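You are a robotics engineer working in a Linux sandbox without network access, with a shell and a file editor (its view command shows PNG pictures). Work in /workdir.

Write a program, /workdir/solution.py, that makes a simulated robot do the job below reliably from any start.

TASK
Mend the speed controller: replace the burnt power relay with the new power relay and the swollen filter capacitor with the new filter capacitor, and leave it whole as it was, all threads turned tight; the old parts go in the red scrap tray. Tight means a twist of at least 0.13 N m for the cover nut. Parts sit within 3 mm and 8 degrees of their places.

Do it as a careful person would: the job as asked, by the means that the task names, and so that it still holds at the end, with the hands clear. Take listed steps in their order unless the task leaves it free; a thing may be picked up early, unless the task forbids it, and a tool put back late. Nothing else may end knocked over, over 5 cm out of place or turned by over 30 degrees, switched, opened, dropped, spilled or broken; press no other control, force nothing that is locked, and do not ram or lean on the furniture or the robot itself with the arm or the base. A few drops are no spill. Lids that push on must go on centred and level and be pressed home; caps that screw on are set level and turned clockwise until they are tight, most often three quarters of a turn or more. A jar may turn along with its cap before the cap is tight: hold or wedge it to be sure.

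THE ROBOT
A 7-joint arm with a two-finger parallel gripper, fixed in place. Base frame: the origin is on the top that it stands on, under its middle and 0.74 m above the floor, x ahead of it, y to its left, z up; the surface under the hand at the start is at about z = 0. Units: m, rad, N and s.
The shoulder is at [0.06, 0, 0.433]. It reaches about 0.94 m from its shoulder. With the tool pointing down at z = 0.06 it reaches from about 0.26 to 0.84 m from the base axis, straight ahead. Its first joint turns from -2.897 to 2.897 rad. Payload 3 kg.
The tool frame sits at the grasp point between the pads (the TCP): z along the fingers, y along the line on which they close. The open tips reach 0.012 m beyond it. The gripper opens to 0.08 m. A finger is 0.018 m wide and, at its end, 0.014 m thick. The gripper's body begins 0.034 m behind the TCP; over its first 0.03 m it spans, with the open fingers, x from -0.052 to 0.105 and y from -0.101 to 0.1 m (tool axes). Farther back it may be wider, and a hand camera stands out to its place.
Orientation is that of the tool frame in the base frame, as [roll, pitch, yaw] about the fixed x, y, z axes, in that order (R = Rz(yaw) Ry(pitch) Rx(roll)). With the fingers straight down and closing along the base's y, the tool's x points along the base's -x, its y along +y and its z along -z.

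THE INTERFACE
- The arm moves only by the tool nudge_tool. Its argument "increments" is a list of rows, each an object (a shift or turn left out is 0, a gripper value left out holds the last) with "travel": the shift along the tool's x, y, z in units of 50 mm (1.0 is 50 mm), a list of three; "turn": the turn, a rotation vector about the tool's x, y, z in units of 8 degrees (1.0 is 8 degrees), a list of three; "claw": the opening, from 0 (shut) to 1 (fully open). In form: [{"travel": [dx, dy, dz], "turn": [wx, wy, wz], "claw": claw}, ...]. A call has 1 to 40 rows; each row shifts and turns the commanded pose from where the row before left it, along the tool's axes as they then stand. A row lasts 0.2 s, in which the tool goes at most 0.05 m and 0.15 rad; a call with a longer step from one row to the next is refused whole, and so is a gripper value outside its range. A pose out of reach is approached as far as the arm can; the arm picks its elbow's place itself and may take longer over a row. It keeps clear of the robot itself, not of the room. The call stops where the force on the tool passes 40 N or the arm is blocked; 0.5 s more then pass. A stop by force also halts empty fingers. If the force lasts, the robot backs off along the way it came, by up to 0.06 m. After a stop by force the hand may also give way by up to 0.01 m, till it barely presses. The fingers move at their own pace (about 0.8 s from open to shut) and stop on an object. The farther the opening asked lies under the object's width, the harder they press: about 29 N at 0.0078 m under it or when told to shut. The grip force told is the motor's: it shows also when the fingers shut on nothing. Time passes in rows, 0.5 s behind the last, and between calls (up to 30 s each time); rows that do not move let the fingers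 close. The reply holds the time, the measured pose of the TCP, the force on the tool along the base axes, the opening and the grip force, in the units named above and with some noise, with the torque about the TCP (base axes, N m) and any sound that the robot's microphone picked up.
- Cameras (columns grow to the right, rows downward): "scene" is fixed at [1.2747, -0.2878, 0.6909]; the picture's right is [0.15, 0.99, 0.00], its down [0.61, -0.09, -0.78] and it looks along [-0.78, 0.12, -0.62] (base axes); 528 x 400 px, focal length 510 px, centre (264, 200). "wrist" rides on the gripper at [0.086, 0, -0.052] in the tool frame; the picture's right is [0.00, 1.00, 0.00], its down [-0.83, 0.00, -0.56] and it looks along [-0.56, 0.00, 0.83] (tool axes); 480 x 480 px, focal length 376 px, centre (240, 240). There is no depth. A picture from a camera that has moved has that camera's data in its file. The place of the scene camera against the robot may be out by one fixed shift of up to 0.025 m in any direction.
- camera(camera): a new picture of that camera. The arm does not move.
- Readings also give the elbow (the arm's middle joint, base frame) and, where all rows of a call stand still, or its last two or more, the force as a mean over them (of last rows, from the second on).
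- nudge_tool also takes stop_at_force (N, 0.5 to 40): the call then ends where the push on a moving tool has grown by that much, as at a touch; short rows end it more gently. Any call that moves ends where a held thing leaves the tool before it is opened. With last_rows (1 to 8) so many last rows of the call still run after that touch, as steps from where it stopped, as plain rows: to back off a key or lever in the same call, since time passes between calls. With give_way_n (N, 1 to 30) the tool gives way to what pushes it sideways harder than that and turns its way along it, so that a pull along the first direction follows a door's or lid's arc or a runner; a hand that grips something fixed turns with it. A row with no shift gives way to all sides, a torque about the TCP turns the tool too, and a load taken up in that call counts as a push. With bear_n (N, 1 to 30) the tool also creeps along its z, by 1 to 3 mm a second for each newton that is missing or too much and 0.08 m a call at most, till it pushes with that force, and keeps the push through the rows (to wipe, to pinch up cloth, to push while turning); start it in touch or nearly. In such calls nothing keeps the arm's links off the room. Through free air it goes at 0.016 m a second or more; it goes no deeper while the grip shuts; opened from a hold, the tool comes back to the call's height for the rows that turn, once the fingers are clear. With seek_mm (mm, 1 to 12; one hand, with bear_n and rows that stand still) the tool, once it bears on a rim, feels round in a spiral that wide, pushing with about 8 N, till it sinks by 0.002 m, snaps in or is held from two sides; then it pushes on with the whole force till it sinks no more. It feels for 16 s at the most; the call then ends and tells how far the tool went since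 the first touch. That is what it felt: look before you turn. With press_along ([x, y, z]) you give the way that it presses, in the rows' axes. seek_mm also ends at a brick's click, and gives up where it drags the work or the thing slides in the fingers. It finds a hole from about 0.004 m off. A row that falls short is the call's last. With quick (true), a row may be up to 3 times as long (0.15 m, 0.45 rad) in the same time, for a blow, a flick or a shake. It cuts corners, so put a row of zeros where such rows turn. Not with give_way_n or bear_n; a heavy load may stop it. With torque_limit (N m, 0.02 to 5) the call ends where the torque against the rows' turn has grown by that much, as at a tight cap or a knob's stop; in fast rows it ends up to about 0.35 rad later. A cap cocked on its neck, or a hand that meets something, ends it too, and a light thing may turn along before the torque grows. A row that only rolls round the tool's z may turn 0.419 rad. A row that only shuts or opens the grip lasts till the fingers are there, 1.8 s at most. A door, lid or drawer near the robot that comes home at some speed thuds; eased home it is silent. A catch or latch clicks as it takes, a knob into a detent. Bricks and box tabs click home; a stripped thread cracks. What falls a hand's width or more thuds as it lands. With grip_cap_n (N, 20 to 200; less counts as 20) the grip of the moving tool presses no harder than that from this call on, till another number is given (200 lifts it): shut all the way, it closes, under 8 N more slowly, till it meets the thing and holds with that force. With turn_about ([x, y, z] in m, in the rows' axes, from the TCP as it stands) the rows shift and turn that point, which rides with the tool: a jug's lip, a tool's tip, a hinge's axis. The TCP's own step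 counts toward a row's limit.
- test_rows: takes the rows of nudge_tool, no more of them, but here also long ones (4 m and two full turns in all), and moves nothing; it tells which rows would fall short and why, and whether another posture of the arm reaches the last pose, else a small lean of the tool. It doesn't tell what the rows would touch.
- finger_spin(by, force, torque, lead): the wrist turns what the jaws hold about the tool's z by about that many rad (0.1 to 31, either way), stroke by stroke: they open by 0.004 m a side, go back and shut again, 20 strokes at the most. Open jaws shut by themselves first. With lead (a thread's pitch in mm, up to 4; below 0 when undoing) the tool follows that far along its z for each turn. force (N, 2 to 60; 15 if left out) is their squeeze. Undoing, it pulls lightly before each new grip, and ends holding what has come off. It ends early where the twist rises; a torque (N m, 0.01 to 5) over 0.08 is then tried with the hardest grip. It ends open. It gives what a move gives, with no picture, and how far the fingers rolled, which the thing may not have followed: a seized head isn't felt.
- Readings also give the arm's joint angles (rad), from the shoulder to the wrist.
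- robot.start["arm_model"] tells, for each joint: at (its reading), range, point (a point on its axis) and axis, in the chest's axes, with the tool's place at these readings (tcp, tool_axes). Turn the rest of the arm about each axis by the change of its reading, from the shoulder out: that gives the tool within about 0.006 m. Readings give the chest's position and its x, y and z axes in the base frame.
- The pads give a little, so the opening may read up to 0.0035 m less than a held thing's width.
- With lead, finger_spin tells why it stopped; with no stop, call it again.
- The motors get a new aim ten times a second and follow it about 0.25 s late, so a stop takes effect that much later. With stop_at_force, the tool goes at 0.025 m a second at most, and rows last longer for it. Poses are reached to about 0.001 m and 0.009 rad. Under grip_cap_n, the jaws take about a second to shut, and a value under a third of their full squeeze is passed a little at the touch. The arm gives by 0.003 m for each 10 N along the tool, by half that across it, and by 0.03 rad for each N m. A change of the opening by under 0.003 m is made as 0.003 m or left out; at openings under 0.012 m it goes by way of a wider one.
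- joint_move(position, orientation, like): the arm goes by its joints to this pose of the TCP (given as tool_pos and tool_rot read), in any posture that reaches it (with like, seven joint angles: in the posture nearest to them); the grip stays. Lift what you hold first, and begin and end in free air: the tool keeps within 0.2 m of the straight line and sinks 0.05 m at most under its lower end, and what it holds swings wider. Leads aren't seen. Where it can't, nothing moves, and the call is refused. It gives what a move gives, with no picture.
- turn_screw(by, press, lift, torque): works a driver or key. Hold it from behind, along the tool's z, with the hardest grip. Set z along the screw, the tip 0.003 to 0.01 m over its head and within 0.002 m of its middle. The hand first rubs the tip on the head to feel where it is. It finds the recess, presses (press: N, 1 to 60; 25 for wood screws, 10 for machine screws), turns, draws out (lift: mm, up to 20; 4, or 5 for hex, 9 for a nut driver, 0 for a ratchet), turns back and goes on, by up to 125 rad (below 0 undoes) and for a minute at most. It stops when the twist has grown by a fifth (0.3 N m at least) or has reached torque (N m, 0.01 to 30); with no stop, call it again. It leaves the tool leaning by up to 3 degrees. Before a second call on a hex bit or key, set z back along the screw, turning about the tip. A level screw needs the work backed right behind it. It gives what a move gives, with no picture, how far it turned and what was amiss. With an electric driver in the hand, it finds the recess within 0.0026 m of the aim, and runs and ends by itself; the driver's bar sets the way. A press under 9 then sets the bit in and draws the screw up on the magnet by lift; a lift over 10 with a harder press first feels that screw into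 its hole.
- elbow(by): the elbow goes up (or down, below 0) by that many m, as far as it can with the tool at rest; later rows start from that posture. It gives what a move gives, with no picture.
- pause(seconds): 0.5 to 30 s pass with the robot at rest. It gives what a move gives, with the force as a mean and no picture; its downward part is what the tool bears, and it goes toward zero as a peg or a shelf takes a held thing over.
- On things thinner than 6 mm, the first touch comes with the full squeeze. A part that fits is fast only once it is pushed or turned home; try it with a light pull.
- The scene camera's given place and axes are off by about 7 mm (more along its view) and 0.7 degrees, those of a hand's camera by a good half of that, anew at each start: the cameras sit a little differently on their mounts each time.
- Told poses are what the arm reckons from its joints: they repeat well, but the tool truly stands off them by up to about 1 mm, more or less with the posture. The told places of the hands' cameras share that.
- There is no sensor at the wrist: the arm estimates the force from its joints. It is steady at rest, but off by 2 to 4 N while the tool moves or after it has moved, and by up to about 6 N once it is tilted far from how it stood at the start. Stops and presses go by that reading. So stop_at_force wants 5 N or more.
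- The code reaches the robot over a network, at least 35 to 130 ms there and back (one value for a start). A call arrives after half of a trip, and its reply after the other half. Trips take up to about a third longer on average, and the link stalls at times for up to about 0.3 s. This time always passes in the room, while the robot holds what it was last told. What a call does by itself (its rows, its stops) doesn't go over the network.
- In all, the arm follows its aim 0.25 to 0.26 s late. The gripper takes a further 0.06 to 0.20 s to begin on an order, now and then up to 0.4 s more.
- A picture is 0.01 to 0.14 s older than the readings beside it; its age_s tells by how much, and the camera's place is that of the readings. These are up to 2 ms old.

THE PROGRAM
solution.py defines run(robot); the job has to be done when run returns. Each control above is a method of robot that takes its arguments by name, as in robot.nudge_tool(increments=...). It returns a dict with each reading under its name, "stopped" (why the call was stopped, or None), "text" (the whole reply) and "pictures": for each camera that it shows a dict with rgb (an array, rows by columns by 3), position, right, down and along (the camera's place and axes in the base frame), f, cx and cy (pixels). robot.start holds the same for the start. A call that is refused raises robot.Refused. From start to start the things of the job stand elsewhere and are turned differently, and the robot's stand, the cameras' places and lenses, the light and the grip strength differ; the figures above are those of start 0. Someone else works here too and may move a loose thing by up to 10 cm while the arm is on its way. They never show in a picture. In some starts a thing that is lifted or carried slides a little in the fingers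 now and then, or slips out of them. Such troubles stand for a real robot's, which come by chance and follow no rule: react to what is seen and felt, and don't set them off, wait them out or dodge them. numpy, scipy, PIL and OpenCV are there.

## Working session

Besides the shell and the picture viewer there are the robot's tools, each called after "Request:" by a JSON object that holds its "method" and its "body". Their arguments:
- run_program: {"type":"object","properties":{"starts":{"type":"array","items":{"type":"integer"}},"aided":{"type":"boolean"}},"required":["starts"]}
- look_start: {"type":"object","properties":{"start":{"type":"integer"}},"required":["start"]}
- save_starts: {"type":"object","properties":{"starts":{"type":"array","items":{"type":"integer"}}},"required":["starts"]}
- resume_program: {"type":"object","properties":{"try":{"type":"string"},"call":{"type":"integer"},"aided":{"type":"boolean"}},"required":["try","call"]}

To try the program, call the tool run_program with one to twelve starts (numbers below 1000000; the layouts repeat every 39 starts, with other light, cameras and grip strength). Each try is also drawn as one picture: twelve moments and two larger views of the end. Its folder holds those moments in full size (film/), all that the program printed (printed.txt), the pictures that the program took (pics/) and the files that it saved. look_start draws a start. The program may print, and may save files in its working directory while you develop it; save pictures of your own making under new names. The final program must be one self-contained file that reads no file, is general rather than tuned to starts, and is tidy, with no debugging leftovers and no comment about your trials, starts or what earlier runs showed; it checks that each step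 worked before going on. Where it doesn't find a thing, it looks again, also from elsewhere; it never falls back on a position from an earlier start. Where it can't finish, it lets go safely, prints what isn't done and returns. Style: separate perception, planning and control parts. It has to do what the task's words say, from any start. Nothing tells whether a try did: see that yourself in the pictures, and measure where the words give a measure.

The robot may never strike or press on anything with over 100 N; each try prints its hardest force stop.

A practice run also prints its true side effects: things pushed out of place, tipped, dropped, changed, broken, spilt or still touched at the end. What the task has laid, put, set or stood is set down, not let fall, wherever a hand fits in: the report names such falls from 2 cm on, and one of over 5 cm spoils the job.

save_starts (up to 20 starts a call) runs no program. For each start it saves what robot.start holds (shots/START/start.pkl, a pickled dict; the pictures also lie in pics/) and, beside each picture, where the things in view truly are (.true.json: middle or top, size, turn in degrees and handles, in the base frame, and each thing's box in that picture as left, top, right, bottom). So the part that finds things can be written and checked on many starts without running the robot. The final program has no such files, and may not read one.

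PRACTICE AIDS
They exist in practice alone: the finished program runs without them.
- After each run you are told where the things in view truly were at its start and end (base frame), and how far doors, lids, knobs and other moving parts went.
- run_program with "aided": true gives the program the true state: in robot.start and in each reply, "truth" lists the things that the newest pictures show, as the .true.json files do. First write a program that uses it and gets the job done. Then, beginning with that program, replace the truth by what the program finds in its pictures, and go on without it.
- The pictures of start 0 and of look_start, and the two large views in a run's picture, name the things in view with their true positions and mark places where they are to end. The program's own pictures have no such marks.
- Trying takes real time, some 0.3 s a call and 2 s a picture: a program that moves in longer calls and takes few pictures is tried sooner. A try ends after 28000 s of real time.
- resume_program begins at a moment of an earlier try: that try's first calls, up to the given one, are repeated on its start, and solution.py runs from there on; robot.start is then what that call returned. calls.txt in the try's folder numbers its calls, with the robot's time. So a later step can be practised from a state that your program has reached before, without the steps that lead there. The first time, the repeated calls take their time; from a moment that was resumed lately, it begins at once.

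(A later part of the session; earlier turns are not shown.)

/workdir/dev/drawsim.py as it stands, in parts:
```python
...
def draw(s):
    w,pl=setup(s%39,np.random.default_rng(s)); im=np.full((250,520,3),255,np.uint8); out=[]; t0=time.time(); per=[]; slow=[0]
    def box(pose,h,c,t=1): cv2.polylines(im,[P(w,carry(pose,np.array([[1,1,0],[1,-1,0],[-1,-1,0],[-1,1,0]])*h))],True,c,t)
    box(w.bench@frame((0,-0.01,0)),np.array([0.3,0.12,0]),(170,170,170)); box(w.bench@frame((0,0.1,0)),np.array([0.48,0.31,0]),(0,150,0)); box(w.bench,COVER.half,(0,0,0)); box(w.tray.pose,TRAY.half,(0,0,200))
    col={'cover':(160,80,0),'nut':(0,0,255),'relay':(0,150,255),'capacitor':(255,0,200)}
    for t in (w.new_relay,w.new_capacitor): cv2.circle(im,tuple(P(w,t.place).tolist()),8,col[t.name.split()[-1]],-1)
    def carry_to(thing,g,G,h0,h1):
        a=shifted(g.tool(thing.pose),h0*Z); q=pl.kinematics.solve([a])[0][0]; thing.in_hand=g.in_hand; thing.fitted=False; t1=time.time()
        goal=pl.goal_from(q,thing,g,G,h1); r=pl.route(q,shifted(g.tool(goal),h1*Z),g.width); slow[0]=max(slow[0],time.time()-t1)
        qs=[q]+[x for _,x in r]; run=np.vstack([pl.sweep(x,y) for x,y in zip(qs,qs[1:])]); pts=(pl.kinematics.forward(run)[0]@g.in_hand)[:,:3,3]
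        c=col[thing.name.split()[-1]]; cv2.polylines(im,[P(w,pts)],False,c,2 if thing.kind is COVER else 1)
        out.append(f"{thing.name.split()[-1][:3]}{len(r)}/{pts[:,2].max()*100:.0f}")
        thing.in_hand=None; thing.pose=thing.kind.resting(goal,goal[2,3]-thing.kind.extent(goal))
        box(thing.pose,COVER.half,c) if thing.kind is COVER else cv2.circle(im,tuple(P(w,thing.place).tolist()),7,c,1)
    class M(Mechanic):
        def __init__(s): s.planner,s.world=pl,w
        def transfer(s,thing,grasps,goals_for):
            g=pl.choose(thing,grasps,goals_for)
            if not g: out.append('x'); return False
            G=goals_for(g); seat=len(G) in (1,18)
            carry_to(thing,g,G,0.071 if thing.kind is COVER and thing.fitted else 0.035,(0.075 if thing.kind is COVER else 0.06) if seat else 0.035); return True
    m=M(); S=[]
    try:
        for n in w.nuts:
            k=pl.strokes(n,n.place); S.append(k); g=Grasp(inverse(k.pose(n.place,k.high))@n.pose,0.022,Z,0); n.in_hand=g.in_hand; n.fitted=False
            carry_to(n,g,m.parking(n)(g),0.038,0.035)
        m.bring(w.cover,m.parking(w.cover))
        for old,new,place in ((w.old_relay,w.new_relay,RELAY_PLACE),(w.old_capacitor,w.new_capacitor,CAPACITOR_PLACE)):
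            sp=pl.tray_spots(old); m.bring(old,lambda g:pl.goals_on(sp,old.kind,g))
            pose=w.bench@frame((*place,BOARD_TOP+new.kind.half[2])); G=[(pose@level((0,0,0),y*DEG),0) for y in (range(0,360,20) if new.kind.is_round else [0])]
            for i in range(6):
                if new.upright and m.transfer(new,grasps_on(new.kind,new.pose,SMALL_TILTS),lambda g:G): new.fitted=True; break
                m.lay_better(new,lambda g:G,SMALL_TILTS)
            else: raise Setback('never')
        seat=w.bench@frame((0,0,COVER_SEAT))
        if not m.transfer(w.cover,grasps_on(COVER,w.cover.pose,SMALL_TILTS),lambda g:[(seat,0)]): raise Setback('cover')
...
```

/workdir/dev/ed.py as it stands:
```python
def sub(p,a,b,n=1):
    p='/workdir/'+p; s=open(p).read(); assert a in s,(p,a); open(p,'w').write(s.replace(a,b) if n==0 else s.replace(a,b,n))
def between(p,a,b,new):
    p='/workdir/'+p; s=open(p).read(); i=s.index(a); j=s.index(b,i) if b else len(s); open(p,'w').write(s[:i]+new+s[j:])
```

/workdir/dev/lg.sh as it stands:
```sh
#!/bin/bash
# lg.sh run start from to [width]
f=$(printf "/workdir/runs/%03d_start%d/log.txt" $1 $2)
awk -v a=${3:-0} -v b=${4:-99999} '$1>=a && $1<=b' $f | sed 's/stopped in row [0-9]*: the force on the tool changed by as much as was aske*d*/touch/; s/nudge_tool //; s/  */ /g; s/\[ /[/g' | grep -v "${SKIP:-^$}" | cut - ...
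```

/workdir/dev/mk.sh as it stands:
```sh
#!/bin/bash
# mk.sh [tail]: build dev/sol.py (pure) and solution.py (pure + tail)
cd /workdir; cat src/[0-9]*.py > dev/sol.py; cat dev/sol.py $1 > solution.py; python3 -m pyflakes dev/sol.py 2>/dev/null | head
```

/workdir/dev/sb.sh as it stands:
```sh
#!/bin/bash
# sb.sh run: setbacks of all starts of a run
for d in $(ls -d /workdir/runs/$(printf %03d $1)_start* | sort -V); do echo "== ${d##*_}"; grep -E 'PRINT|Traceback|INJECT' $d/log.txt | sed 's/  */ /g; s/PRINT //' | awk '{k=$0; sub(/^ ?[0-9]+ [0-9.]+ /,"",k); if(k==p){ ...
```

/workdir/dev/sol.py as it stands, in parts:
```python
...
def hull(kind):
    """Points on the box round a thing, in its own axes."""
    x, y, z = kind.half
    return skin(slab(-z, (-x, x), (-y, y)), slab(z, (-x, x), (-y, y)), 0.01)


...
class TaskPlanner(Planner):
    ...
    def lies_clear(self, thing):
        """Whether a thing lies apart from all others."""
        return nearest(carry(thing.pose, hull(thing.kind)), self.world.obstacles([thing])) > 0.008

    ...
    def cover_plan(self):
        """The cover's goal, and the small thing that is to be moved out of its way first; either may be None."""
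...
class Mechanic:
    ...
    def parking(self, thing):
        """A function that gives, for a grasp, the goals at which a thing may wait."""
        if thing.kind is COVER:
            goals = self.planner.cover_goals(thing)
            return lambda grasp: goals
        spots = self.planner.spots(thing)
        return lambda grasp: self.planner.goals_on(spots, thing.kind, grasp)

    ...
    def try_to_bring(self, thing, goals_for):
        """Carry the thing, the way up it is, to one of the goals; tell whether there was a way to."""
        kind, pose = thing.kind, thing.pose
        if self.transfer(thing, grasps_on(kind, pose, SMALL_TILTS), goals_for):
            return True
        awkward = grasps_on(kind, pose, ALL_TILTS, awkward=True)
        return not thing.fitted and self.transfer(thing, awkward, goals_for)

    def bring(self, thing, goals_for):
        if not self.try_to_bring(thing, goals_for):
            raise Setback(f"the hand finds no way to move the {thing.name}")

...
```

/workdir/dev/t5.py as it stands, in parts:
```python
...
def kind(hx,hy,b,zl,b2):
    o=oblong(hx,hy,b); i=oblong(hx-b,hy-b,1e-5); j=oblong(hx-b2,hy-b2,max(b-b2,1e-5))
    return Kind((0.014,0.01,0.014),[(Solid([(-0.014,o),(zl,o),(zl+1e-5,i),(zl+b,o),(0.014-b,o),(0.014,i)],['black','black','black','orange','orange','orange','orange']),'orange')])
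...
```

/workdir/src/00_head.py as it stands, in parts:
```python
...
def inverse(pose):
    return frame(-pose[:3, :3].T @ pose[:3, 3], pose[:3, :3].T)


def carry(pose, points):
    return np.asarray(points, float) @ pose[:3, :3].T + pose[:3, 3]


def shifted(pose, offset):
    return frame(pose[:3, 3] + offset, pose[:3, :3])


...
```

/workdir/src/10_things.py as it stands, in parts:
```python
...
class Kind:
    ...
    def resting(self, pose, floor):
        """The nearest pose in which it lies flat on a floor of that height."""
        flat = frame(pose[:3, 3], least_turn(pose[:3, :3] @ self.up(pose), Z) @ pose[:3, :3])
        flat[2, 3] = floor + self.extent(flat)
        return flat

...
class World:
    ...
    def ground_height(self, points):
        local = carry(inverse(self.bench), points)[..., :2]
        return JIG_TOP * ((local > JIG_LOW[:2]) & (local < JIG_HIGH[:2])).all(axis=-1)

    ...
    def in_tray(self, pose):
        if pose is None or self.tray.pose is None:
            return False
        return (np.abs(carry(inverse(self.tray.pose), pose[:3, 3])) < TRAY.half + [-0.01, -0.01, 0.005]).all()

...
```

```bash
cd /workdir && python3 - <<'E'
import sys; sys.path.insert(0,'dev')
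from ed import *
f='dev/drawsim.py'
sub(f,'''        m.bring(w.cover,m.parking(w.cover))
''','''        b=pl.cover_plan()[1]
        if b: out.append('ROOM'); m.try_to_bring(b,m.parking(b))
        m.bring(w.cover,m.parking(w.cover))
''')
sub(f,'''per=[]; slow=[0]
''','''per=[]; slow=[0]
    if s>=39:
        rng=np.random.default_rng(s+7); t=(w.new_relay,w.new_capacitor,w.tray)[(s//39+s)%3]; p0=t.pose
        for _ in range(300):
            a=rng.uniform(0,2*np.pi); r=rng.uniform(0.05,0.1); p=shifted(p0,(r*np.cos(a),r*np.sin(a),0)); l=carry(inverse(w.bench),p[:3,3])
            fl=w.ground_height(carry(p,hull(t.kind))); t.pose=t.kind.resting(p,fl[0])
            if l[1]>-0.18 and (fl==fl[0]).all() and pl.lies_clear(t) and (t is w.tray or not w.in_tray(t.pose)): break
        else: t.pose=p0
        out.append(f'[{t.name.split()[-1]} {(carry(inverse(w.bench),t.place)[:2]*100).round().astype(int).tolist()}]')
''')
E
(OMP_NUM_THREADS=1 nohup python3 dev/drawsim.py tmp/draw2.png $(seq 0 77) > tmp/draw2.log 2>&1 &); dev/mk.sh dev/trace.py
```

```text
(no output)
```

Request:
{"method": "run_program", "body": {"starts": [1027,1029,1035,171,183,168], "aided": true}}

```text
start 1027: the program ran to its end; ended at 1505 s after 891 calls; force stops 0; side effects: none; picture: runs/049_start1027/film.png
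truly, at the start (base frame, m): vented cover middle [0.81, 0.135, 0.055], turned 180.0 degrees; cover nut middle [0.874, 0.135, 0.083], turned -180.0 degrees; cover nut middle [0.746, 0.135, 0.083], turned -180.0 degrees; new power relay middle [0.654, 0.188, 0.018], turned 175.0 degrees; new filter capacitor middle [0.605, 0.211, 0.023], turned 180.0 degrees; red scrap tray top [0.62, 0.1, 0.012], turned 0.0 degrees; scrap tray middle [0.62, 0.1, 0.019], turned 180.0 degrees
truly, at the end (base frame, m): vented cover middle [0.811, 0.133, 0.055], turned 180.0 degrees; cover nut middle [0.874, 0.134, 0.083], turned 97.0 degrees; cover nut middle [0.746, 0.134, 0.083], turned -73.0 degrees; burnt power relay middle [0.65, 0.1, 0.026], turned 0.0 degrees; swollen filter capacitor middle [0.592, 0.098, 0.029], turned -31.0 degrees; red scrap tray top [0.62, 0.099, 0.012], turned 0.0 degrees; scrap tray middle [0.62, 0.099, 0.019], turned 180.0 degrees; speed controller base middle [0.81, 0.134, 0.045], turned 180.0 degrees; repair jig middle [0.81, 0.144, 0.006], turned 180.0 degrees; speed controller leaflet middle [0.799, -0.147, 0.133], turned 174.0 degrees; yellow bench cloth middle [0.445, -0.138, 0.024], its own corners [[0.473, -0.202, 0.002], [0.385, -0.207, 0.021], [0.371, -0.079, 0.014], [0.556, -0.203, 0.001]], 17% lying open
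The controller is mended. 1505s setbacks 0

start 1029: the program ran to its end; ended at 1410 s after 867 calls; force stops 0; side effects: none; picture: runs/049_start1029/film.png
truly, at the start (base frame, m): vented cover middle [0.66, 0.035, 0.055], turned 180.0 degrees; cover nut middle [0.724, 0.035, 0.083], turned -180.0 degrees; cover nut middle [0.596, 0.035, 0.083], turned -180.0 degrees; new power relay middle [0.792, 0.069, 0.018], turned 81.0 degrees; new filter capacitor middle [0.477, 0.137, 0.019], turned -99.0 degrees; red scrap tray top [0.47, 0.0, 0.012], turned 0.0 degrees; scrap tray middle [0.47, 0.0, 0.019], turned 180.0 degrees; speed controller base middle [0.66, 0.035, 0.045], turned 180.0 degrees; repair jig middle [0.66, 0.045, 0.006], turned 180.0 degrees
truly, at the end (base frame, m): vented cover middle [0.661, 0.036, 0.055], turned 180.0 degrees; cover nut middle [0.724, 0.036, 0.083], turned 78.0 degrees; cover nut middle [0.596, 0.036, 0.083], turned -126.0 degrees; burnt power relay middle [0.442, 0.001, 0.026], turned 0.0 degrees; swollen filter capacitor middle [0.503, 0.001, 0.029], turned -60.0 degrees; red scrap tray top [0.47, 0.0, 0.012], turned 0.0 degrees; scrap tray middle [0.47, 0.0, 0.019], turned 180.0 degrees; speed controller base middle [0.66, 0.036, 0.045], turned 180.0 degrees; repair jig middle [0.66, 0.045, 0.006], turned 180.0 degrees; speed controller leaflet middle [0.659, -0.24, 0.133], turned 180.0 degrees; yellow bench cloth middle [0.295, -0.238, 0.024], its own corners [[0.323, -0.302, 0.002], [0.235, -0.307, 0.021], [0.221, -0.179, 0.014], [0.406, -0.303, 0.001]], 17% lying open
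The controller is mended. 1410s setbacks 0

start 1035: the program ran to its end; ended at 1551 s after 914 calls; force stops 0; side effects: none; picture: runs/049_start1035/film.png
truly, at the start (base frame, m): vented cover middle [0.407, 0.668, 0.055], turned -135.0 degrees; cover nut middle [0.452, 0.713, 0.083], turned -135.0 degrees; cover nut middle [0.361, 0.623, 0.083], turned -135.0 degrees; new power relay middle [0.455, 0.574, 0.018], turned 70.0 degrees; new filter capacitor middle [0.147, 0.689, 0.011], turned 105.0 degrees; red scrap tray top [0.241, 0.54, 0.012], turned -1.0 degrees; scrap tray middle [0.241, 0.54, 0.019], turned 179.0 degrees
truly, at the end (base frame, m): vented cover middle [0.407, 0.669, 0.055], turned -135.0 degrees; cover nut middle [0.452, 0.713, 0.083], turned -86.0 degrees; cover nut middle [0.361, 0.623, 0.083], turned -76.0 degrees; burnt power relay middle [0.272, 0.539, 0.026], turned 0.0 degrees; swollen filter capacitor middle [0.212, 0.541, 0.029], turned -60.0 degrees; red scrap tray top [0.241, 0.54, 0.012], turned -1.0 degrees; scrap tray middle [0.241, 0.54, 0.019], turned 179.0 degrees; speed controller base middle [0.407, 0.668, 0.045], turned -135.0 degrees; repair jig middle [0.399, 0.675, 0.006], turned -135.0 degrees; speed controller leaflet middle [0.589, 0.451, 0.133], turned -138.0 degrees; yellow bench cloth middle [0.341, 0.217, 0.024], its own corners [[0.407, 0.191, 0.002], [0.348, 0.126, 0.021], [0.248, 0.207, 0.014], [0.466, 0.25, 0.001]], 17% lying open
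The controller is mended. 1551s setbacks 0

start 171: the program ran to its end; ended at 364 s after 290 calls; force stops 0; side effects: none; picture: runs/049_start171/film.png
truly, at the start (base frame, m): vented cover middle [0.66, 0.035, 0.055], turned 180.0 degrees; cover nut middle [0.724, 0.035, 0.083], turned -180.0 degrees; cover nut middle [0.596, 0.035, 0.083], turned -180.0 degrees; new power relay middle [0.792, 0.069, 0.018], turned 81.0 degrees; new filter capacitor middle [0.477, 0.137, 0.019], turned -99.0 degrees; red scrap tray top [0.47, 0.0, 0.012], turned 0.0 degrees; scrap tray middle [0.47, 0.0, 0.019], turned 180.0 degrees; speed controller base middle [0.66, 0.035, 0.045], turned 180.0 degrees; repair jig middle [0.66, 0.045, 0.006], turned 180.0 degrees
truly, at the end (base frame, m): vented cover middle [0.66, 0.035, 0.055], turned 180.0 degrees; cover nut middle [0.724, 0.035, 0.083], turned -180.0 degrees; cover nut middle [0.596, 0.035, 0.083], turned -180.0 degrees; new power relay middle [0.792, 0.069, 0.018], turned 81.0 degrees; new filter capacitor middle [0.477, 0.137, 0.019], turned -99.0 degrees; red scrap tray top [0.47, 0.0, 0.012], turned 0.0 degrees; speed controller base middle [0.66, 0.035, 0.045], turned 180.0 degrees; repair jig middle [0.66, 0.045, 0.006], turned 180.0 degrees; scrap tray middle [0.47, 0.0, 0.019], turned 180.0 degrees; speed controller leaflet middle [0.659, -0.24, 0.133], turned 180.0 degrees; yellow bench cloth middle [0.295, -0.238, 0.024], its own corners [[0.323, -0.302, 0.002], [0.235, -0.307, 0.021], [0.221, -0.179, 0.014], [0.406, -0.303, 0.001]], 17% lying open
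Not done: find the controller; take off the first nut; take  364s setbacks 10

start 183: the program ran to its end; ended at 1352 s after 848 calls; force stops 0; side effects: none; picture: runs/049_start183/film.png
truly, at the start (base frame, m): vented cover middle [0.61, 0.085, 0.055], turned 180.0 degrees; cover nut middle [0.674, 0.085, 0.083], turned -180.0 degrees; cover nut middle [0.546, 0.085, 0.083], turned -180.0 degrees; new power relay middle [0.734, 0.107, 0.018], turned 67.0 degrees; new filter capacitor middle [0.426, 0.166, 0.019], turned -108.0 degrees; red scrap tray top [0.42, 0.05, 0.012], turned 0.0 degrees
truly, at the end (base frame, m): vented cover middle [0.611, 0.086, 0.055], turned 180.0 degrees; cover nut middle [0.675, 0.085, 0.083], turned -150.0 degrees; cover nut middle [0.547, 0.086, 0.083], turned 68.0 degrees; burnt power relay middle [0.392, 0.048, 0.026], turned 180.0 degrees; swollen filter capacitor middle [0.451, 0.048, 0.029], turned 119.0 degrees; red scrap tray top [0.421, 0.05, 0.012], turned 0.0 degrees; scrap tray middle [0.421, 0.05, 0.019], turned 180.0 degrees; speed controller base middle [0.611, 0.085, 0.045], turned 180.0 degrees; repair jig middle [0.611, 0.095, 0.006], turned 180.0 degrees; speed controller leaflet middle [0.595, -0.214, 0.133], turned 178.0 degrees; yellow bench cloth middle [0.245, -0.188, 0.024], its own corners [[0.273, -0.252, 0.002], [0.185, -0.257, 0.021], [0.171, -0.129, 0.014], [0.356, -0.253, 0.001]], 17% lying open
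The controller is mended. 1352s setbacks 1

start 168: the program ran to its end; ended at 1604 s after 915 calls; force stops 0; side effects: none; picture: runs/049_start168/film.png
truly, at the start (base frame, m): vented cover middle [0.704, -0.371, 0.055], turned 135.0 degrees; cover nut middle [0.749, -0.416, 0.083], turned 135.0 degrees; cover nut middle [0.658, -0.326, 0.083], turned 135.0 degrees; new power relay middle [0.644, -0.245, 0.018], turned -161.0 degrees; new filter capacitor middle [0.576, -0.186, 0.019], turned -143.0 degrees; red scrap tray top [0.545, -0.261, 0.012], turned -45.0 degrees; yellow bench cloth middle [0.252, -0.306, 0.024], its own corners [[0.227, -0.371, 0.002], [0.161, -0.313, 0.021], [0.242, -0.212, 0.014], [0.285, -0.43, 0.001]], 17% lying open; speed controller leaflet middle [0.52, -0.57, 0.133], turned 123.0 degrees; scrap tray middle [0.545, -0.261, 0.019], turned 135.0 degrees
truly, at the end (base frame, m): vented cover middle [0.704, -0.371, 0.055], turned 135.0 degrees; cover nut middle [0.749, -0.417, 0.083], turned 180.0 degrees; cover nut middle [0.659, -0.326, 0.083], turned -161.0 degrees; burnt power relay middle [0.567, -0.281, 0.026], turned -30.0 degrees; swollen filter capacitor middle [0.523, -0.238, 0.029], turned -90.0 degrees; red scrap tray top [0.545, -0.262, 0.012], turned -45.0 degrees; scrap tray middle [0.545, -0.262, 0.019], turned 135.0 degrees; speed controller base middle [0.704, -0.371, 0.045], turned 135.0 degrees; repair jig middle [0.711, -0.364, 0.006], turned 135.0 degrees; speed controller leaflet middle [0.52, -0.57, 0.133], turned 123.0 degrees; yellow bench cloth middle [0.252, -0.306, 0.024], its own corners [[0.227, -0.371, 0.002], [0.161, -0.313, 0.021], [0.242, -0.212, 0.014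], [0.285, -0.43, 0.001]], 17% lying open
The controller is mended. 1604s setbacks 0
```

```bash
cd /workdir && dev/sb.sh 49; dev/lg.sh 49 171 0 70 200; ls runs/049_start171/pics | head -40; cat src/22_find.py
```

```text
== start168
== start171
26 find the controller: the controller does not look as it should x10
290 Not done: find the controller; take off the first nut; take 
== start183
552 tighten the first nut: the hand finds no way to move the first nut
== start1027
== start1029
== start1035
 0 0.0 STEP find the controller
 0 0.0 find_bench
 26 32.5 PRINT find the controller: the controller does not look as it should
 26 32.5 let_go
 29 35.6 find_bench
 55 69.0 PRINT find the controller: the controller does not look as it should
 55 69.0 let_go
 58 72.0 find_bench
000_scene.json
000_scene.png
000_wrist.json
000_wrist.png
002_scene.json
002_scene.png
005_wrist.json
005_wrist.png
009_wrist.json
009_wrist.png
012_wrist.json
012_wrist.png
016_wrist.json
016_wrist.png
019_wrist.json
019_wrist.png
023_wrist.json
023_wrist.png
026_wrist.json
026_wrist.png
030_wrist.json
030_wrist.png
036_scene.json
036_scene.png
039_wrist.json
039_wrist.png
043_wrist.json
043_wrist.png
046_wrist.json
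046_wrist.png
050_wrist.json
050_wrist.png
053_wrist.json
053_wrist.png
057_wrist.json
057_wrist.png
060_wrist.json
060_wrist.png
064_wrist.json
064_wrist.png
def bench_chart(bench, step):
    return Chart(bench, (-0.46, 0.5), (-0.25, 0.3), step)


def map_table(views, bench):
    """A chart of the bench, where the green table lies bare on it, and the leaflet's pose or None."""
    chart = bench_chart(bench, 0.003)
    shares, told = chart.lay_out(views, "green", 0.0)
    bare, seen = shares.max(axis=0), told.max(axis=0)
    along, across = np.meshgrid(np.linspace(-0.18, 0.18, 60), np.linspace(-0.012, 0.012, 8))
    strip = np.dstack([along, across, 0 * along])
    best, leaflet = 0.3, None
    for y, yaw in itertools.product(np.arange(0.12, 0.27, 0.003), np.arange(-20, 21) * DEG):
        foot = bench @ level((0, y, 0), yaw)
        points = carry(foot, strip)
        green, known = chart.read(bare, points), chart.read(seen, points).min(axis=0) > 0.9
        contrast = (green[:4].mean(axis=0) - green[4:].mean(axis=0)) @ known / max(known.sum(), 25)
        if contrast > best:
            best, leaflet = contrast, foot @ frame(rotation=turn(-LEAFLET_LEAN * X))
    return chart, bare, leaflet


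def measure(thing, study, start, world):
    """Fit a loose thing, flat on its floor unless the pictures say otherwise."""
    free = study.fit(start, ANY_WAY, (0.007, 0.004, 0.002, 0.001))
    flat = thing.kind.resting(free, world.floor_of(free, thing))
    distance, angle = gap(free, flat)
    if distance > 0.003 or angle > 6 * DEG:
        return free
    flat = study.fit(flat, ON_THE_LEVEL, (0.002, 0.001))
    return free if study.matched(free) > study.matched(flat) + 0.2 else flat


def study_of(thing, point, views, world):
    seeing = [view for view in views if (np.abs(view.project(point) - view.centre) < view.centre + 20).all()]
    return Study(seeing, thing.kind, point, world.obstacles(but=[thing]))


def landing(eye, point, thing, world):
    """Where on the line of sight through a point the middle of a small thing would lie on its floor."""
    for height in np.arange(0.1, 0, -0.002):
        spot = eye + (point - eye) * (height - eye[2]) / (point[2] - eye[2])
        if abs(height - world.floor_under(spot, thing) - thing.kind.half[2]) < 0.002:
            break
    return spot


def perches(sights, thing, world):
    """The places where two lines of sight meet above the floor, next to something that may bear the thing."""
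    size, blocks = thing.kind.half.max() + 0.005, world.obstacles(but=[thing])
    for pair in itertools.combinations(sights, 2):
        eyes, points = np.array(pair).transpose(1, 0, 2)
        ways = unit(points - eyes)
        ends = eyes + ways * np.linalg.lstsq(ways.T * [1, -1], eyes[1] - eyes[0], rcond=None)[0][:, None]
        spot = ends.mean(axis=0)
        meet = ways[0] @ ways[1] < 0.96 and np.linalg.norm(ends[0] - ends[1]) < 0.006
        aloft = world.floor_under(spot, thing) + size < spot[2] < 0.12
        if meet and aloft and any(block.distance(spot) < size for block in blocks):
            yield spot


def distinct(spots, count):
    """The first so many of the spots that lie apart from each other."""
    kept = []
    for spot in spots:
        if len(kept) < count and all(np.linalg.norm(spot - other) > 0.012 for other in kept):
            kept.append(spot)
    return kept


def guesses_for(thing, views, world, near):
    """For each place where a small thing may be, the poses in which it may lie there."""
    kind, blocks = thing.kind, world.obstacles(but=[thing])
    if near is None:
        chart, height = bench_chart(world.bench, 0.003), 0.025
    else:
        chart, height = Chart(level((*near[:2], 0)), (-0.05, 0.05), (-0.05, 0.05), 0.002), near[2]
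    peaks = [(score, view.eye, pose[:3, 3]) for view in views
             for score, pose in chart.search([view], spot_pattern(kind), height, 0.03, blocks=blocks, count=4)]
    sights = [(eye, point) for score, eye, point in sorted(peaks, key=lambda peak: -peak[0]) if score > 0.1]
    landings = distinct([landing(eye, point, thing, world) for eye, point in sights], 5)
    guesses = [[kind.resting(frame(spot, rest), floor) for rest in kind.rests()]
               for spot in landings for floor in world.floors_near(spot, thing)]
    return guesses + [[frame(spot, rest) for rest in kind.rests()]
                      for spot in distinct(perches(sights, thing, world), 2)]


def small_sightings(thing, views, world, near):
    """Fits of a small thing, each with its study."""
    for starts in guesses_for(thing, views, world, near):
        study = study_of(thing, starts[0][:3, 3], views, world)
        rough = [study.fit(start, ON_THE_LEVEL, (0.008, 0.004)) for start in starts]
        for start in sorted(rough, key=lambda pose: -study.likeness(pose)[0])[:6]:
            yield study, measure(thing, study, start, world)


def large_sightings(thing, views, world):
    """The best fits of the cover or the tray, each with its study. The cover may lean on something."""
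    kind = thing.kind
    peaks = bench_chart(world.bench, 0.004).search(
        views, cover_pattern if kind is COVER else tray_pattern, JIG_TOP + 2 * kind.half[2], 0.12, HALF_TURN,
        world.obstacles(but=[thing]), count=2)
    guesses = [kind.resting(pose, world.floor_under(pose[:3, 3], thing)) for score, pose in peaks if score > 0.3]
    for guess in guesses + ([] if thing.pose is None else [thing.pose]):
        study = study_of(thing, guess[:3, 3], views, world)
        poses = [measure(thing, study, guess, world)]
        if kind is COVER and guess is not thing.pose and study.matched(poses[0]) < 0.8:
            leans = np.vstack([(0, 0), circle(0.25, 4), circle(0.55, 8)])
            for lean, yaw in itertools.product(leans, (0, -0.3, 0.3)):
                start = nudged(guess, np.r_[0, 0, 0.025, lean, yaw])
                poses.append(measure(thing, study, study.fit(start, TUMBLED, (0.03, 0.03, 0.02, 0.015, 0.01)), world))
        best = max(poses, key=study.matched)
        if study.matched(best) > 0.5:
            yield study, best


def look_for(thing, views, world, near=None):
    """The pose of a loose thing in these views, or None; with `near`, a small one only round that point.

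    Of poses that look alike, those count for less in which it does not touch its floor.
    """
    if not views:
        return None
    best, found = -np.inf, None
    large = thing.kind in (COVER, TRAY)
    for study, pose in large_sightings(thing, views, world) if large else small_sightings(thing, views, world, near):
        likeness, showing = study.likeness(pose)
        floating = abs(pose[2, 3] - thing.kind.extent(pose) - world.floor_of(pose, thing))
        worth = likeness + 0.3 * study.matched(pose) - 0.15 * ramp(floating, 0.002, 0.005)
        if likeness > 0.5 and showing > 0.4 and worth > best:
            best, found = worth, pose
    return found


def has_gone(thing, views, world):
    """Whether the views show the thing's place, but not the thing in it."""
    study = study_of(thing, thing.place, views, world)
    pose = study.fit(thing.pose, ON_THE_LEVEL, (0.005, 0.003))
    likeness, showing = study.likeness(pose)
    missing = likeness < 0.38 and study.matched(pose) < 0.5
    return showing > 0.5 and (missing or gap(pose, thing.pose)[0] > 0.008)


def measure_in_jaws(view, kind, before, down):
    """How a held thing lies now, and how well that matches; all in the tool frame.

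    It may have slid some way, down or out along the fingers.
    """
    study = Study([view], kind, before[:3, 3])
    centred = shifted(before, -before[1, 3] * Y)
    slides = [0 * Z] + [way * length for way in (Z, unit(down * [1, 0, 1])) for length in (0.004, 0.008, 0.012)]
    poses = [study.fit(shifted(centred, slide), IN_THE_JAWS, (0.003, 0.002, 0.001, 0.0006)) for slide in slides]
    matches = [study.matched(pose) - 10 * gap(pose, centred)[0] for pose in poses]
    best = poses[np.argmax(matches)]
    return best, study.matched(best)


def top_face(view, thing, half_x, half_y):
    """The colours on the middle of the thing's top, in rows along its x, and where they lie."""
    x, y = np.meshgrid(np.linspace(-half_x, half_x, 50), np.linspace(-half_y, half_y, 32))
    points = carry(thing.pose, np.dstack([x, y, np.full_like(x, thing.kind.half[2])]))
    return sample(view.rgb, view.project(points)), x, y


def is_worn(part, views):
    """Whether an upright part has the scorched or the brown top of an old one."""
    signs = []
    for view in views:
        if part.kind is RELAY:
            brightness = top_face(view, part, 0.011, 0.007)[0].sum(axis=2)
            signs.append((brightness < 0.65 * np.percentile(brightness, 90)).mean())
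        else:
            red, _, blue = top_face(view, part, 0.005, 0.005)[0].mean(axis=(0, 1))
            signs.append((red - blue) / (red + 1))
    return np.median(signs) > 0.25


def lettering_side(relay, views):
    """Above 0 if the long line of the relay's lettering lies on its +y half, else below."""
    balance = 0.0
    for view in views:
        colours, x, y = top_face(view, relay, 0.011, 0.007)
        brightness = colours.sum(axis=2)
        ink = np.maximum(0, 0.9 - brightness / np.percentile(brightness, 70))
        balance += (ink * np.sign(y) * (np.abs(x) > 0.005)).mean()
    return balance
```

View /workdir/runs/049_start171/film.png

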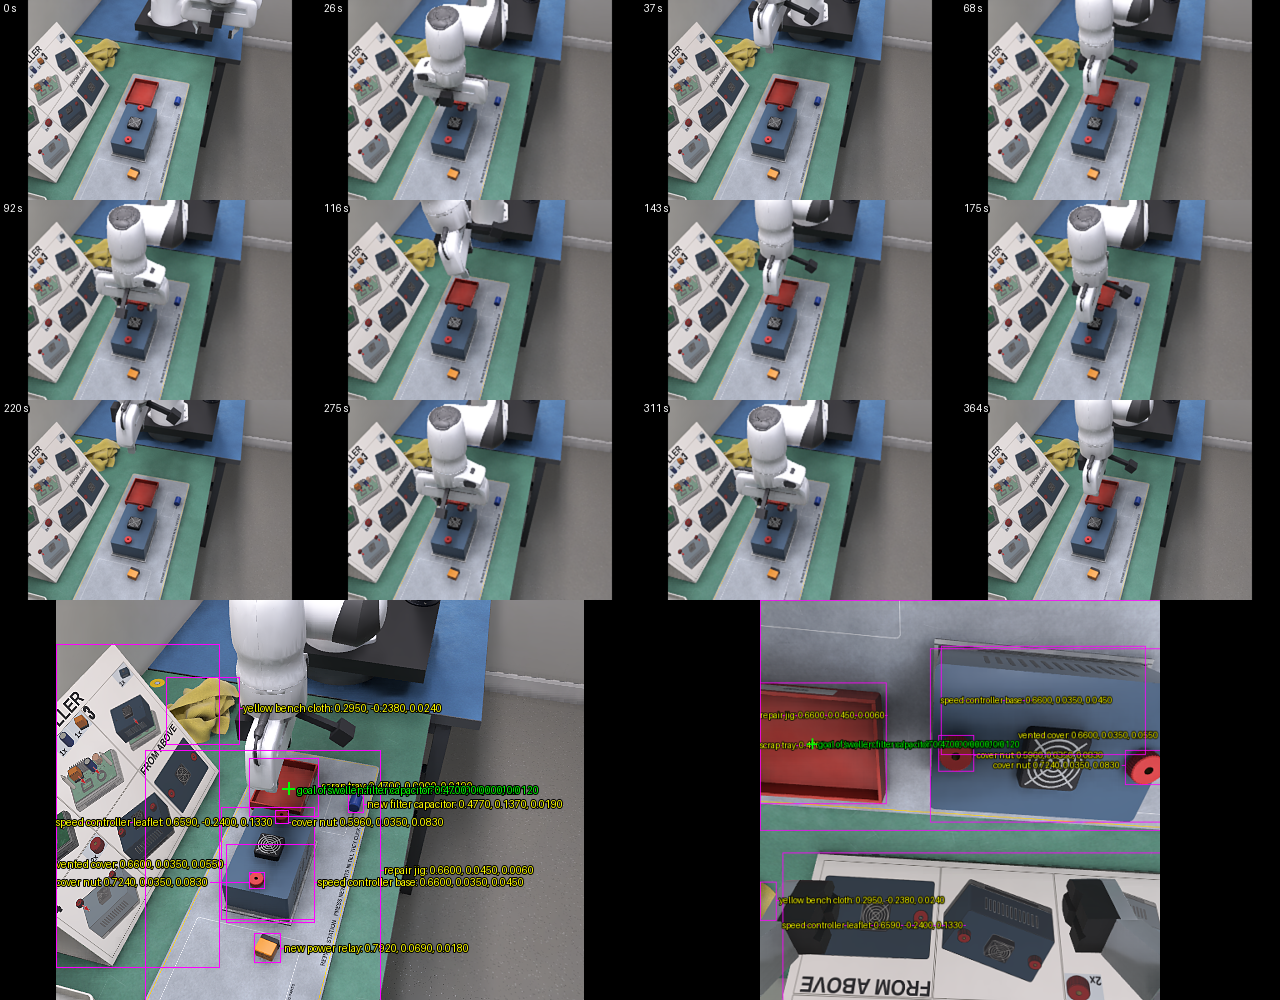

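```bash
cd /workdir && cat src/20_see.py
```

```text
# ------------------------------------------------------------------------------------------------
# Perception
# ------------------------------------------------------------------------------------------------

def ramp(value, start, end):
    return np.clip((value - start) / (end - start), 0, 1)


def sample(image, pixels):
    """The image between its pixels, at a table of places."""
    pixels = pixels.astype(np.float32)
    return cv2.remap(image, pixels[..., 0], pixels[..., 1], cv2.INTER_LINEAR, borderValue=0)


def warmth_of(rgb):
    """The hue of reddish pixels: 0 for red, 1 for yellow."""
    return (rgb[..., 1] - rgb[..., 2]) / np.maximum(rgb[..., 0] - rgb[..., 2], 1)


def colour_cast(pictures):
    """The tint of a camera and the light, judged by the things that are nearly grey."""
    pixels = np.vstack([picture["rgb"][::4, ::4].reshape(-1, 3) for picture in pictures]).astype(float)
    pixels = pixels[(pixels.max(axis=1) < 250) & (pixels.mean(axis=1) > np.percentile(pixels.mean(axis=1), 60))]
    cast = np.ones(3)
    for limit in (0.2, 0.12, 0.08):
        grey = pixels[1 - (pixels / cast).min(axis=1) / (pixels / cast).max(axis=1) < limit]
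        if len(grey) > 50:
            cast = np.median(grey / grey.mean(axis=1, keepdims=True), axis=0)
    return cast


class View:
    """One picture and the place of its camera."""

    def __init__(self, picture, cast, correction=np.eye(4)):
        self.told = frame(picture["position"], turn(turn_vector(
            np.c_[picture["right"], picture["down"], picture["along"]])))
        self.pose = self.told @ correction
        self.focal = picture["f"]
        self.centre = np.array([picture["cx"], picture["cy"]]) - 0.5
        self.rgb = (picture["rgb"] / cast).astype(np.float32)
        self.blind, self.on_cover = np.zeros((2, *self.rgb.shape[:2]), np.uint8)
        self.like_tray = 0.0
        self.tints = {}

    @property
    def eye(self):
        return self.pose[:3, 3]

    def project(self, points):
        local = (np.asarray(points) - self.eye) @ self.pose[:3, :3]
        return np.clip(self.centre + self.focal * local[..., :2] / np.maximum(local[..., 2:], 1e-4), -5e3, 5e3)

    def scale(self, point):
        """Pixels to a metre at a point."""
        return self.focal / max(0.03, (point - self.eye) @ self.pose[:3, 2])

    def shade(self, mask, points):
        """Fill in what a convex body with these points covers."""
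        points = points[(points - self.eye) @ self.pose[:3, 2] > 0.01]
        if len(points) > 2:
            cv2.fillConvexPoly(mask, cv2.convexHull(np.int32(self.project(points).round())), 1)

    def mark_tray(self, pose):
        """Note which pixels have the red of a tray at that pose.

        That of a nut is a little less warm, except where the colour of its brass spills over.
        """
        on_tray = np.zeros_like(self.blind)
        self.shade(on_tray, Block(pose, -TRAY.half - 0.003, TRAY.half + 0.003).edge_points())
        warmth = warmth_of(cv2.GaussianBlur(self.rgb, (0, 0), 1.3))
        shown = warmth[on_tray * (1 - self.blind) * self.tint("red") > 0.9]
        if len(shown) > 100:
            cooler = np.median(shown) - warmth
            by_brass = cv2.dilate(self.tint("brass"), np.ones((7, 7), np.uint8))
            self.like_tray = on_tray * (1 - by_brass) * (ramp(cooler, 0.05, 0.02) + ramp(cooler, 0.14, 0.2))
            self.tints.pop("crimson", None)

    def tint(self, colour):
        """How much each pixel has of a colour, from 0 to 1."""
        if colour not in self.tints:
            self.tints[colour] = np.float32(self._tint(colour))
        return self.tints[colour]

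    def _tint(self, colour):
        if colour.startswith("not "):
            return 1 - self.tint(colour[4:])
        if colour == "crimson":
            return self.tint("red") * (1 - self.like_tray)
        smooth = cv2.GaussianBlur(self.rgb, (0, 0), 0.7)
        red, green, blue = smooth.transpose(2, 0, 1)
        top = smooth.max(axis=2) + 6
        strength = (top - 6 - smooth.min(axis=2)) / top
        warmth = warmth_of(smooth)
        if colour == "red":
            return ramp((red - np.maximum(green, blue)) / top, 0.16, 0.32) * ramp(warmth, 0.3, 0.2)
        if colour == "orange":
            return ramp((red - blue) / top, 0.27, 0.42) * ramp(warmth, 0.15, 0.23) * ramp(warmth, 0.78, 0.68)
        if colour == "brass":
            return np.maximum(ramp((red - blue) / top, 0.2, 0.3) * ramp(warmth, 0.3, 0.45), ramp(green, 225, 245))
        if colour == "blue":
            off_hue = np.maximum(1.2 * (green - red), 0.15 * (red - green))
            # Where it mirrors the green table, a capacitor's glossy side has much the colour of the cover.
            mirroring = ramp(cv2.blur(self.tint("green"), (61, 61)), 0.05, 0.15) * (1 - self.on_cover)
            return np.maximum(ramp((blue - green - off_hue) / top, 0.04, 0.14), mirroring * self.tint("slate"))
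        if colour == "slate":
            return (ramp((blue - red) / top, 0.07, 0.15) * ramp((blue - green) / top, -0.02, 0.02)
                    * ramp(blue - red, 4, 9))
        if colour == "green":
            return ramp((green - np.maximum(red, blue)) / top, 0.04, 0.12)
        around = cv2.dilate(cv2.blur(top, (7, 7)), np.ones((41, 41), np.uint8))
        return ramp(top / around, 0.5, 0.36) * np.maximum(ramp(strength, 0.4, 0.28), ramp(warmth, 0.2, 0.12))

    def clear(self, blocks, colour=None, point=None):
        """Where the picture can tell about a thing of that colour at that point: 1, else 0.

        Left out are the fingers, things of the same colour and things that stand in front.
        """
        mask = self.blind.copy()
        for block in blocks:
            alike = block.colour is not None and block.colour in (colour, "any")
            in_front = point is not None and block.may_hide(self.eye, point)
            if alike or (in_front and (block.colour or block.distance(point) > 0)):
                self.shade(mask, block.edge_points())
        mask[[0, -1]] = mask[:, [0, -1]] = 1
        return 1 - np.float32(cv2.dilate(mask, np.ones((5, 5), np.uint8)))


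def trace(view, clear, solid, colour, pose, reach):
    """Find the border of a coloured patch in a picture, within reach (in pixels) of the model.

    Gives points of the model, the outward direction of the border there, where it was found,
    and the number of places that were tried.
    """
    ends = solid.border(carry(inverse(pose), view.eye), colour)
    along = np.diff(view.project(carry(pose, ends)), axis=1)[:, 0]
    lengths = np.linalg.norm(along, axis=1) + 1e-9
    total = lengths.sum()
    if total < 6:
        return np.zeros((0, 3)), np.zeros((0, 2)), np.zeros((0, 2)), 0
    places = np.arange(1, total, max(2.0, total / 160))
    edge = np.searchsorted(np.cumsum(lengths), places)
    share = ((np.cumsum(lengths)[edge] - places) / lengths[edge])[:, None]
    points = ends[edge, 0] * share + ends[edge, 1] * (1 - share)
    outward = along[edge, ::-1] * [-1, 1] / lengths[edge, None]
    expected = view.project(carry(pose, points))

    offsets = np.arange(-np.ceil(reach) - 2, np.ceil(reach) + 2.1, 0.5)
    line = expected[:, None] + offsets[:, None] * outward[:, None]
    sums = np.cumsum(sample(view.tint(colour), line), axis=1)
    drop = (sums[:, 4:-4] - sums[:, :-8] - sums[:, 8:] + sums[:, 4:-4]) / 4
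    best = np.argmax(drop - 0.35 * np.abs(offsets[4:-4] + 0.25) / reach, axis=1)
    found = expected + (offsets[4:-4][best, None] + 0.25) * outward
    tried = sample(clear, expected[None])[0] > 0.99
    good = tried & (drop[np.arange(len(best)), best] > 0.35) & (sample(clear, found[None])[0] > 0.99)

    across = sample(view.rgb, found[:, None] + np.arange(-2, 2.1, 0.5)[:, None] * outward[:, None])
    contrast = across[:, 0] - across[:, -1]
    inner = ((across - across[:, -1:]) * contrast[:, None]).sum(axis=2) / ((contrast ** 2).sum(axis=1)[:, None] + 1)
    found += np.clip(0.5 * np.clip(inner, 0, 1).sum(axis=1) - 2.25, -1, 1)[:, None] * outward
    return points[good], outward[good], found[good], tried.sum()


# How far a fit may shift (m) and turn (rad) a thing along and about x, y and z.
ON_THE_LEVEL = np.array([0.02, 0.02, 1e-5, 1e-4, 1e-4, 0.4])
NEARLY_LEVEL = np.array([0.02, 0.02, 0.01, 0.005, 0.005, 0.4])
ANY_WAY = np.array([0.02, 0.02, 0.003, 0.1, 0.1, 0.4])
TUMBLED = np.array([0.03, 0.03, 0.03, 0.5, 0.5, 0.5])
UPRIGHT = np.array([0.005, 0.005, 0.003, 1e-4, 1e-4, 0.05])
IN_THE_JAWS = np.array([0.003, 0.0004, 0.002, 0.01, 0.03, 0.01])


class Study:
    """Measures one kind of thing near a point in some views."""

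    def __init__(self, views, kind, point, blocks=()):
        self.kind = kind
        self.sights = [(view, view.clear(blocks, kind.colour, point)) for view in views]

    def traces(self, pose, reach):
        """For each view and mark, the view and what `trace` gives; the reach is in metres."""
        return [(view, *trace(view, clear, solid, colour, pose, np.clip(reach * view.scale(pose[:3, 3]), 2, 40)))
                for view, clear in self.sights for solid, colour in self.kind.marks]

    def fit(self, start, freedom, reaches=(0.006, 0.003, 0.0015, 0.0008)):
        """The pose near the start at which the model's borders lie on those in the pictures."""
        change = np.zeros(6)
        if self.kind.is_round:
            freedom = np.r_[freedom[:3], np.where(np.abs(start[:3, 2]) > 0.9, 1e-4, freedom[3:])]
        for reach in reaches:
            traces = [each for each in self.traces(nudged(start, change), reach) if len(each[1])]
            for _ in range(3):
                pose = nudged(start, change)
                normal, right = np.diag(freedom ** -2.0), -change / freedom ** 2
                for view, points, outward, found, _ in traces:
                    placed = carry(pose, points)
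                    local = (placed - view.eye) @ view.pose[:3, :3]
                    miss = ((found - view.project(placed)) * outward).sum(axis=1)
                    slope = np.c_[outward, -(outward * local[:, :2]).sum(axis=1) / local[:, 2]]
                    slope = view.focal * slope / local[:, 2:] @ view.pose[:3, :3].T
                    slope = np.c_[slope, np.cross(placed - pose[:3, 3], slope)]
                    usual = max(0.7, 0.4 * reach * view.scale(pose[:3, 3]))
                    weighted = slope.T * 0.25 / (1 + (miss / usual) ** 2)
                    normal, right = normal + weighted @ slope, right + weighted @ miss
                change = change + np.linalg.solve(normal, right)
        return nudged(start, change)

    def matched(self, pose):
        """The share of the model's visible borders that the pictures show where it has them."""
        traces = self.traces(pose, 0.001)
        close = sum((np.abs(((found - view.project(carry(pose, points))) * outward).sum(axis=1)) < 1.5).sum()
                    for view, points, outward, found, _ in traces)
        return close / max(20, sum(each[-1] for each in traces))

    def likeness(self, pose):
        """How well the thing, drawn at that pose, matches the pictures: about 1 at best.

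        Also gives the largest share of it that shows in one of those where its colour faces the camera.
        """
        common, either, accents, whole, showing = 0.0, 1e-9, 0.0, 1e-9, 0.0
        for view, clear in self.sights:
            margin = 0.004 * view.scale(pose[:3, 3])
            outline = view.project(carry(pose, np.vstack([solid.corners for solid, _ in self.kind.marks])))
            low = np.maximum(outline.min(axis=0) - margin, 0).astype(int)
            high = np.minimum(outline.max(axis=0) + margin, clear.shape[::-1]).astype(int)
            if (high - low < 4).any():
                continue
            window = slice(low[1], high[1]), slice(low[0], high[0])
            drawn = self._draw(view, pose, low, high)
            weight = clear[window] * (1 - drawn.get("vague", 0))
            weight *= cv2.distanceTransform(np.uint8(sum(drawn.values()) == 0), cv2.DIST_L2, 3) < margin
            body, tint = drawn.get(self.kind.colour, 0), view.tint(self.kind.colour)[window]
            common += (np.minimum(body, tint) * weight).sum()
            either += (np.maximum(body, tint) * weight).sum()
            for accent in drawn.keys() & {"black", "brass"}:
                accents += (drawn[accent] * (2 * view.tint(accent)[window] - 1) * weight).sum()
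            whole += (sum(drawn.values()) * weight).sum()
            area = cv2.contourArea(cv2.convexHull(np.float32(outline)))
            if np.sum(body) > 0.08 * area:
                showing = max(showing, (sum(drawn.values()) * clear[window]).sum() / (area + 1))
        return common / either * (1 + 0.7 * accents / whole), showing

    def _draw(self, view, pose, low, high):
        """For each colour, the pixels of a window where the thing shows in it; grazed faces are vague."""
        canvas, names = np.zeros((high - low)[::-1], np.uint8), [self.kind.colour]
        eye = carry(inverse(pose), view.eye)
        for solid, _ in sorted(self.kind.marks, key=lambda mark: mark[0].corners[:, 2].mean() * eye[2]):
            pixels = np.int32((view.project(carry(pose, solid.corners)) - low) * 16)
            facing, far_first = solid.facing(eye), np.argsort(-np.linalg.norm(solid.middles - eye, axis=1))
            for face in far_first[facing[far_first] > 0]:
                name = solid.colours[face] if facing[face] > 0.35 else "vague"
                if name not in names:
                    names.append(name)
                cv2.fillConvexPoly(canvas, pixels[solid.faces[face]], names.index(name) + 1, shift=4)
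        return {name: np.float32(canvas == index + 1) for index, name in enumerate(names)}


class Chart:
    """A level grid on which pictures are laid out as if seen from straight above."""

    def __init__(self, pose, x_range, y_range, step):
        self.pose, self.step = pose, step
        self.x, self.y = np.meshgrid(np.arange(*x_range, step), np.arange(*y_range, step))
        self.points = carry(pose, np.dstack([self.x, self.y, np.zeros_like(self.x)]))

    def lay_out(self, views, colour, height, blocks=()):
        """The colour's share at that height in each view, and where each view tells it."""
        pixels = [view.project(self.points + height * Z) for view in views]
        told = np.array([sample(view.clear(blocks, colour), each) for view, each in zip(views, pixels)])
        return np.array([sample(view.tint(colour), each) for view, each in zip(views, pixels)]) * told, told

    def read(self, layer, points):
        """The values of a layer at a table of points in the base frame."""
        local = carry(inverse(self.pose), points)[..., :2]
        return sample(layer, (local - (self.x[0, 0], self.y[0, 0])) / self.step)

    def search(self, views, pattern, height, radius, yaws=(0.0,), blocks=(), count=3):
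        """The level poses where a pattern matches best, with their scores, best first.

        The pattern gives, for arrays of x and y, a list of (colour, weight, region).
        """
        span = np.arange(-int(radius / self.step), int(radius / self.step) + 1) * self.step
        x, y = np.meshgrid(span, span)
        layers, scores = {}, []
        for yaw in yaws:
            score = 0
            for colour, weight, region in pattern(x * np.cos(yaw) + y * np.sin(yaw), y * np.cos(yaw) - x * np.sin(yaw)):
                if colour not in layers:
                    shares, told = self.lay_out(views, colour, height, blocks)
                    layers[colour] = shares.sum(axis=0) / np.maximum(told.sum(axis=0), 1)
                score = score + weight * cv2.filter2D(layers[colour], -1, np.float32(region / region.sum()))
            scores.append(score)
        best, which = np.max(scores, axis=0), np.argmax(scores, axis=0)
        peaks = []
        for _ in range(count):
            cell = np.unravel_index(np.argmax(best), best.shape)
            peaks.append((best[cell], level(self.points[cell] + height * Z, yaw_of(self.pose) + yaws[which[cell]])))
            best[np.hypot(self.x - self.x[cell], self.y - self.y[cell]) < 0.8 * radius] = -9
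        return peaks


def within(x, y, half_x, half_y):
    return (np.abs(x) < half_x) & (np.abs(y) < half_y)


def cover_pattern(x, y):
    top, fan = within(x, y, 0.078, 0.05), within(x, y, 0.016, 0.016)
    return [("slate", 1.0, top & ~within(x, y, 0.026, 0.026)), ("slate", -0.5, fan),
            ("slate", -0.7, within(x, y, 0.1, 0.072) & ~within(x, y, 0.085, 0.057))]


def closed_pattern(x, y):
    nuts = [np.hypot(x - at, y) < 0.01 for at in (STUD_X, -STUD_X)]
    top = within(x, y, 0.078, 0.05) & ~within(x, y, 0.026, 0.026) & (np.hypot(np.abs(x) - STUD_X, y) > 0.02)
    return [("slate", 0.5, top), ("red", -1.0, top), ("slate", -0.2, within(x, y, 0.016, 0.016)),
            ("red", 0.3, nuts[0]), ("red", 0.3, nuts[1])]


def tray_pattern(x, y):
    inside = within(x, y, 0.063, 0.048)
    return [("red", 1.0, inside), ("red", -1.0, within(x, y, 0.08, 0.065) & ~inside)]


def spot_pattern(kind):
    def pattern(x, y):
        radius = np.hypot(x, y)
        colours = (kind.colour, "brass") if kind is NUT else (kind.colour,)
        return [(colour, 1.0, radius < 0.012) for colour in colours] + [
            (colour, -1.0, (radius > 0.021) & (radius < 0.028)) for colour in colours]
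    return pattern


HALF_TURN = np.arange(0, 180, 6) * DEG


def find_controller(views):
    """Likely poses of the bench frame, best first; its x points towards the robot's side."""
    chart = Chart(np.eye(4), (-0.3, 1.1), (-1.0, 1.0), 0.005)
    benches = []
    for score, pose in chart.search(views, closed_pattern, 0.082, 0.1, HALF_TURN):
        if score > 0.75:
            away = pose[:2, 0] @ pose[:2, 3] > 0
            benches.append(level((*pose[:2, 3], 0), yaw_of(pose) + away * np.pi))
    return benches


def calibrate(views, bench):
    """The error of the hand camera's mount and the bench frame, from views of the closed cover."""
    def unpack(values):
        return nudged(np.eye(4), values[:6]), nudged(cover, np.r_[values[6:8], 0, 0, 0, values[8]])

    def misses(values):
        correction, pose = unpack(values)
        for view in views:
            view.pose = view.told @ correction
        return np.concatenate([((found - view.project(carry(pose, points))) * outward).sum(axis=1)
                               for view, points, outward, found, _ in traces] + [2 * values / spread])

    cover = bench @ frame((0, 0, COVER_SEAT))
    spread = np.array([0.006, 0.006, 0.01] + [0.01] * 3 + [0.05, 0.05, 0.5])
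    traces, values = [], np.zeros(9)
    for view in views:
        study = Study([view], CLOSED_COVER, cover[:3, 3])
        pose = study.fit(cover, NEARLY_LEVEL, (0.016, 0.012, 0.008, 0.005, 0.003, 0.0015))
        traces += study.traces(pose, 0.0015)
    for _ in range(3):
        values = least_squares(misses, values, loss="soft_l1", f_scale=0.5, x_scale=spread).x
        misses(values)
        traces = Study(views, CLOSED_COVER, cover[:3, 3]).traces(unpack(values)[1], 0.0012)
    correction, pose = unpack(values)
    return correction, level((*pose[:2, 3], 0), yaw_of(pose)), Study(views, CLOSED_COVER, cover[:3, 3]).matched(pose)
```

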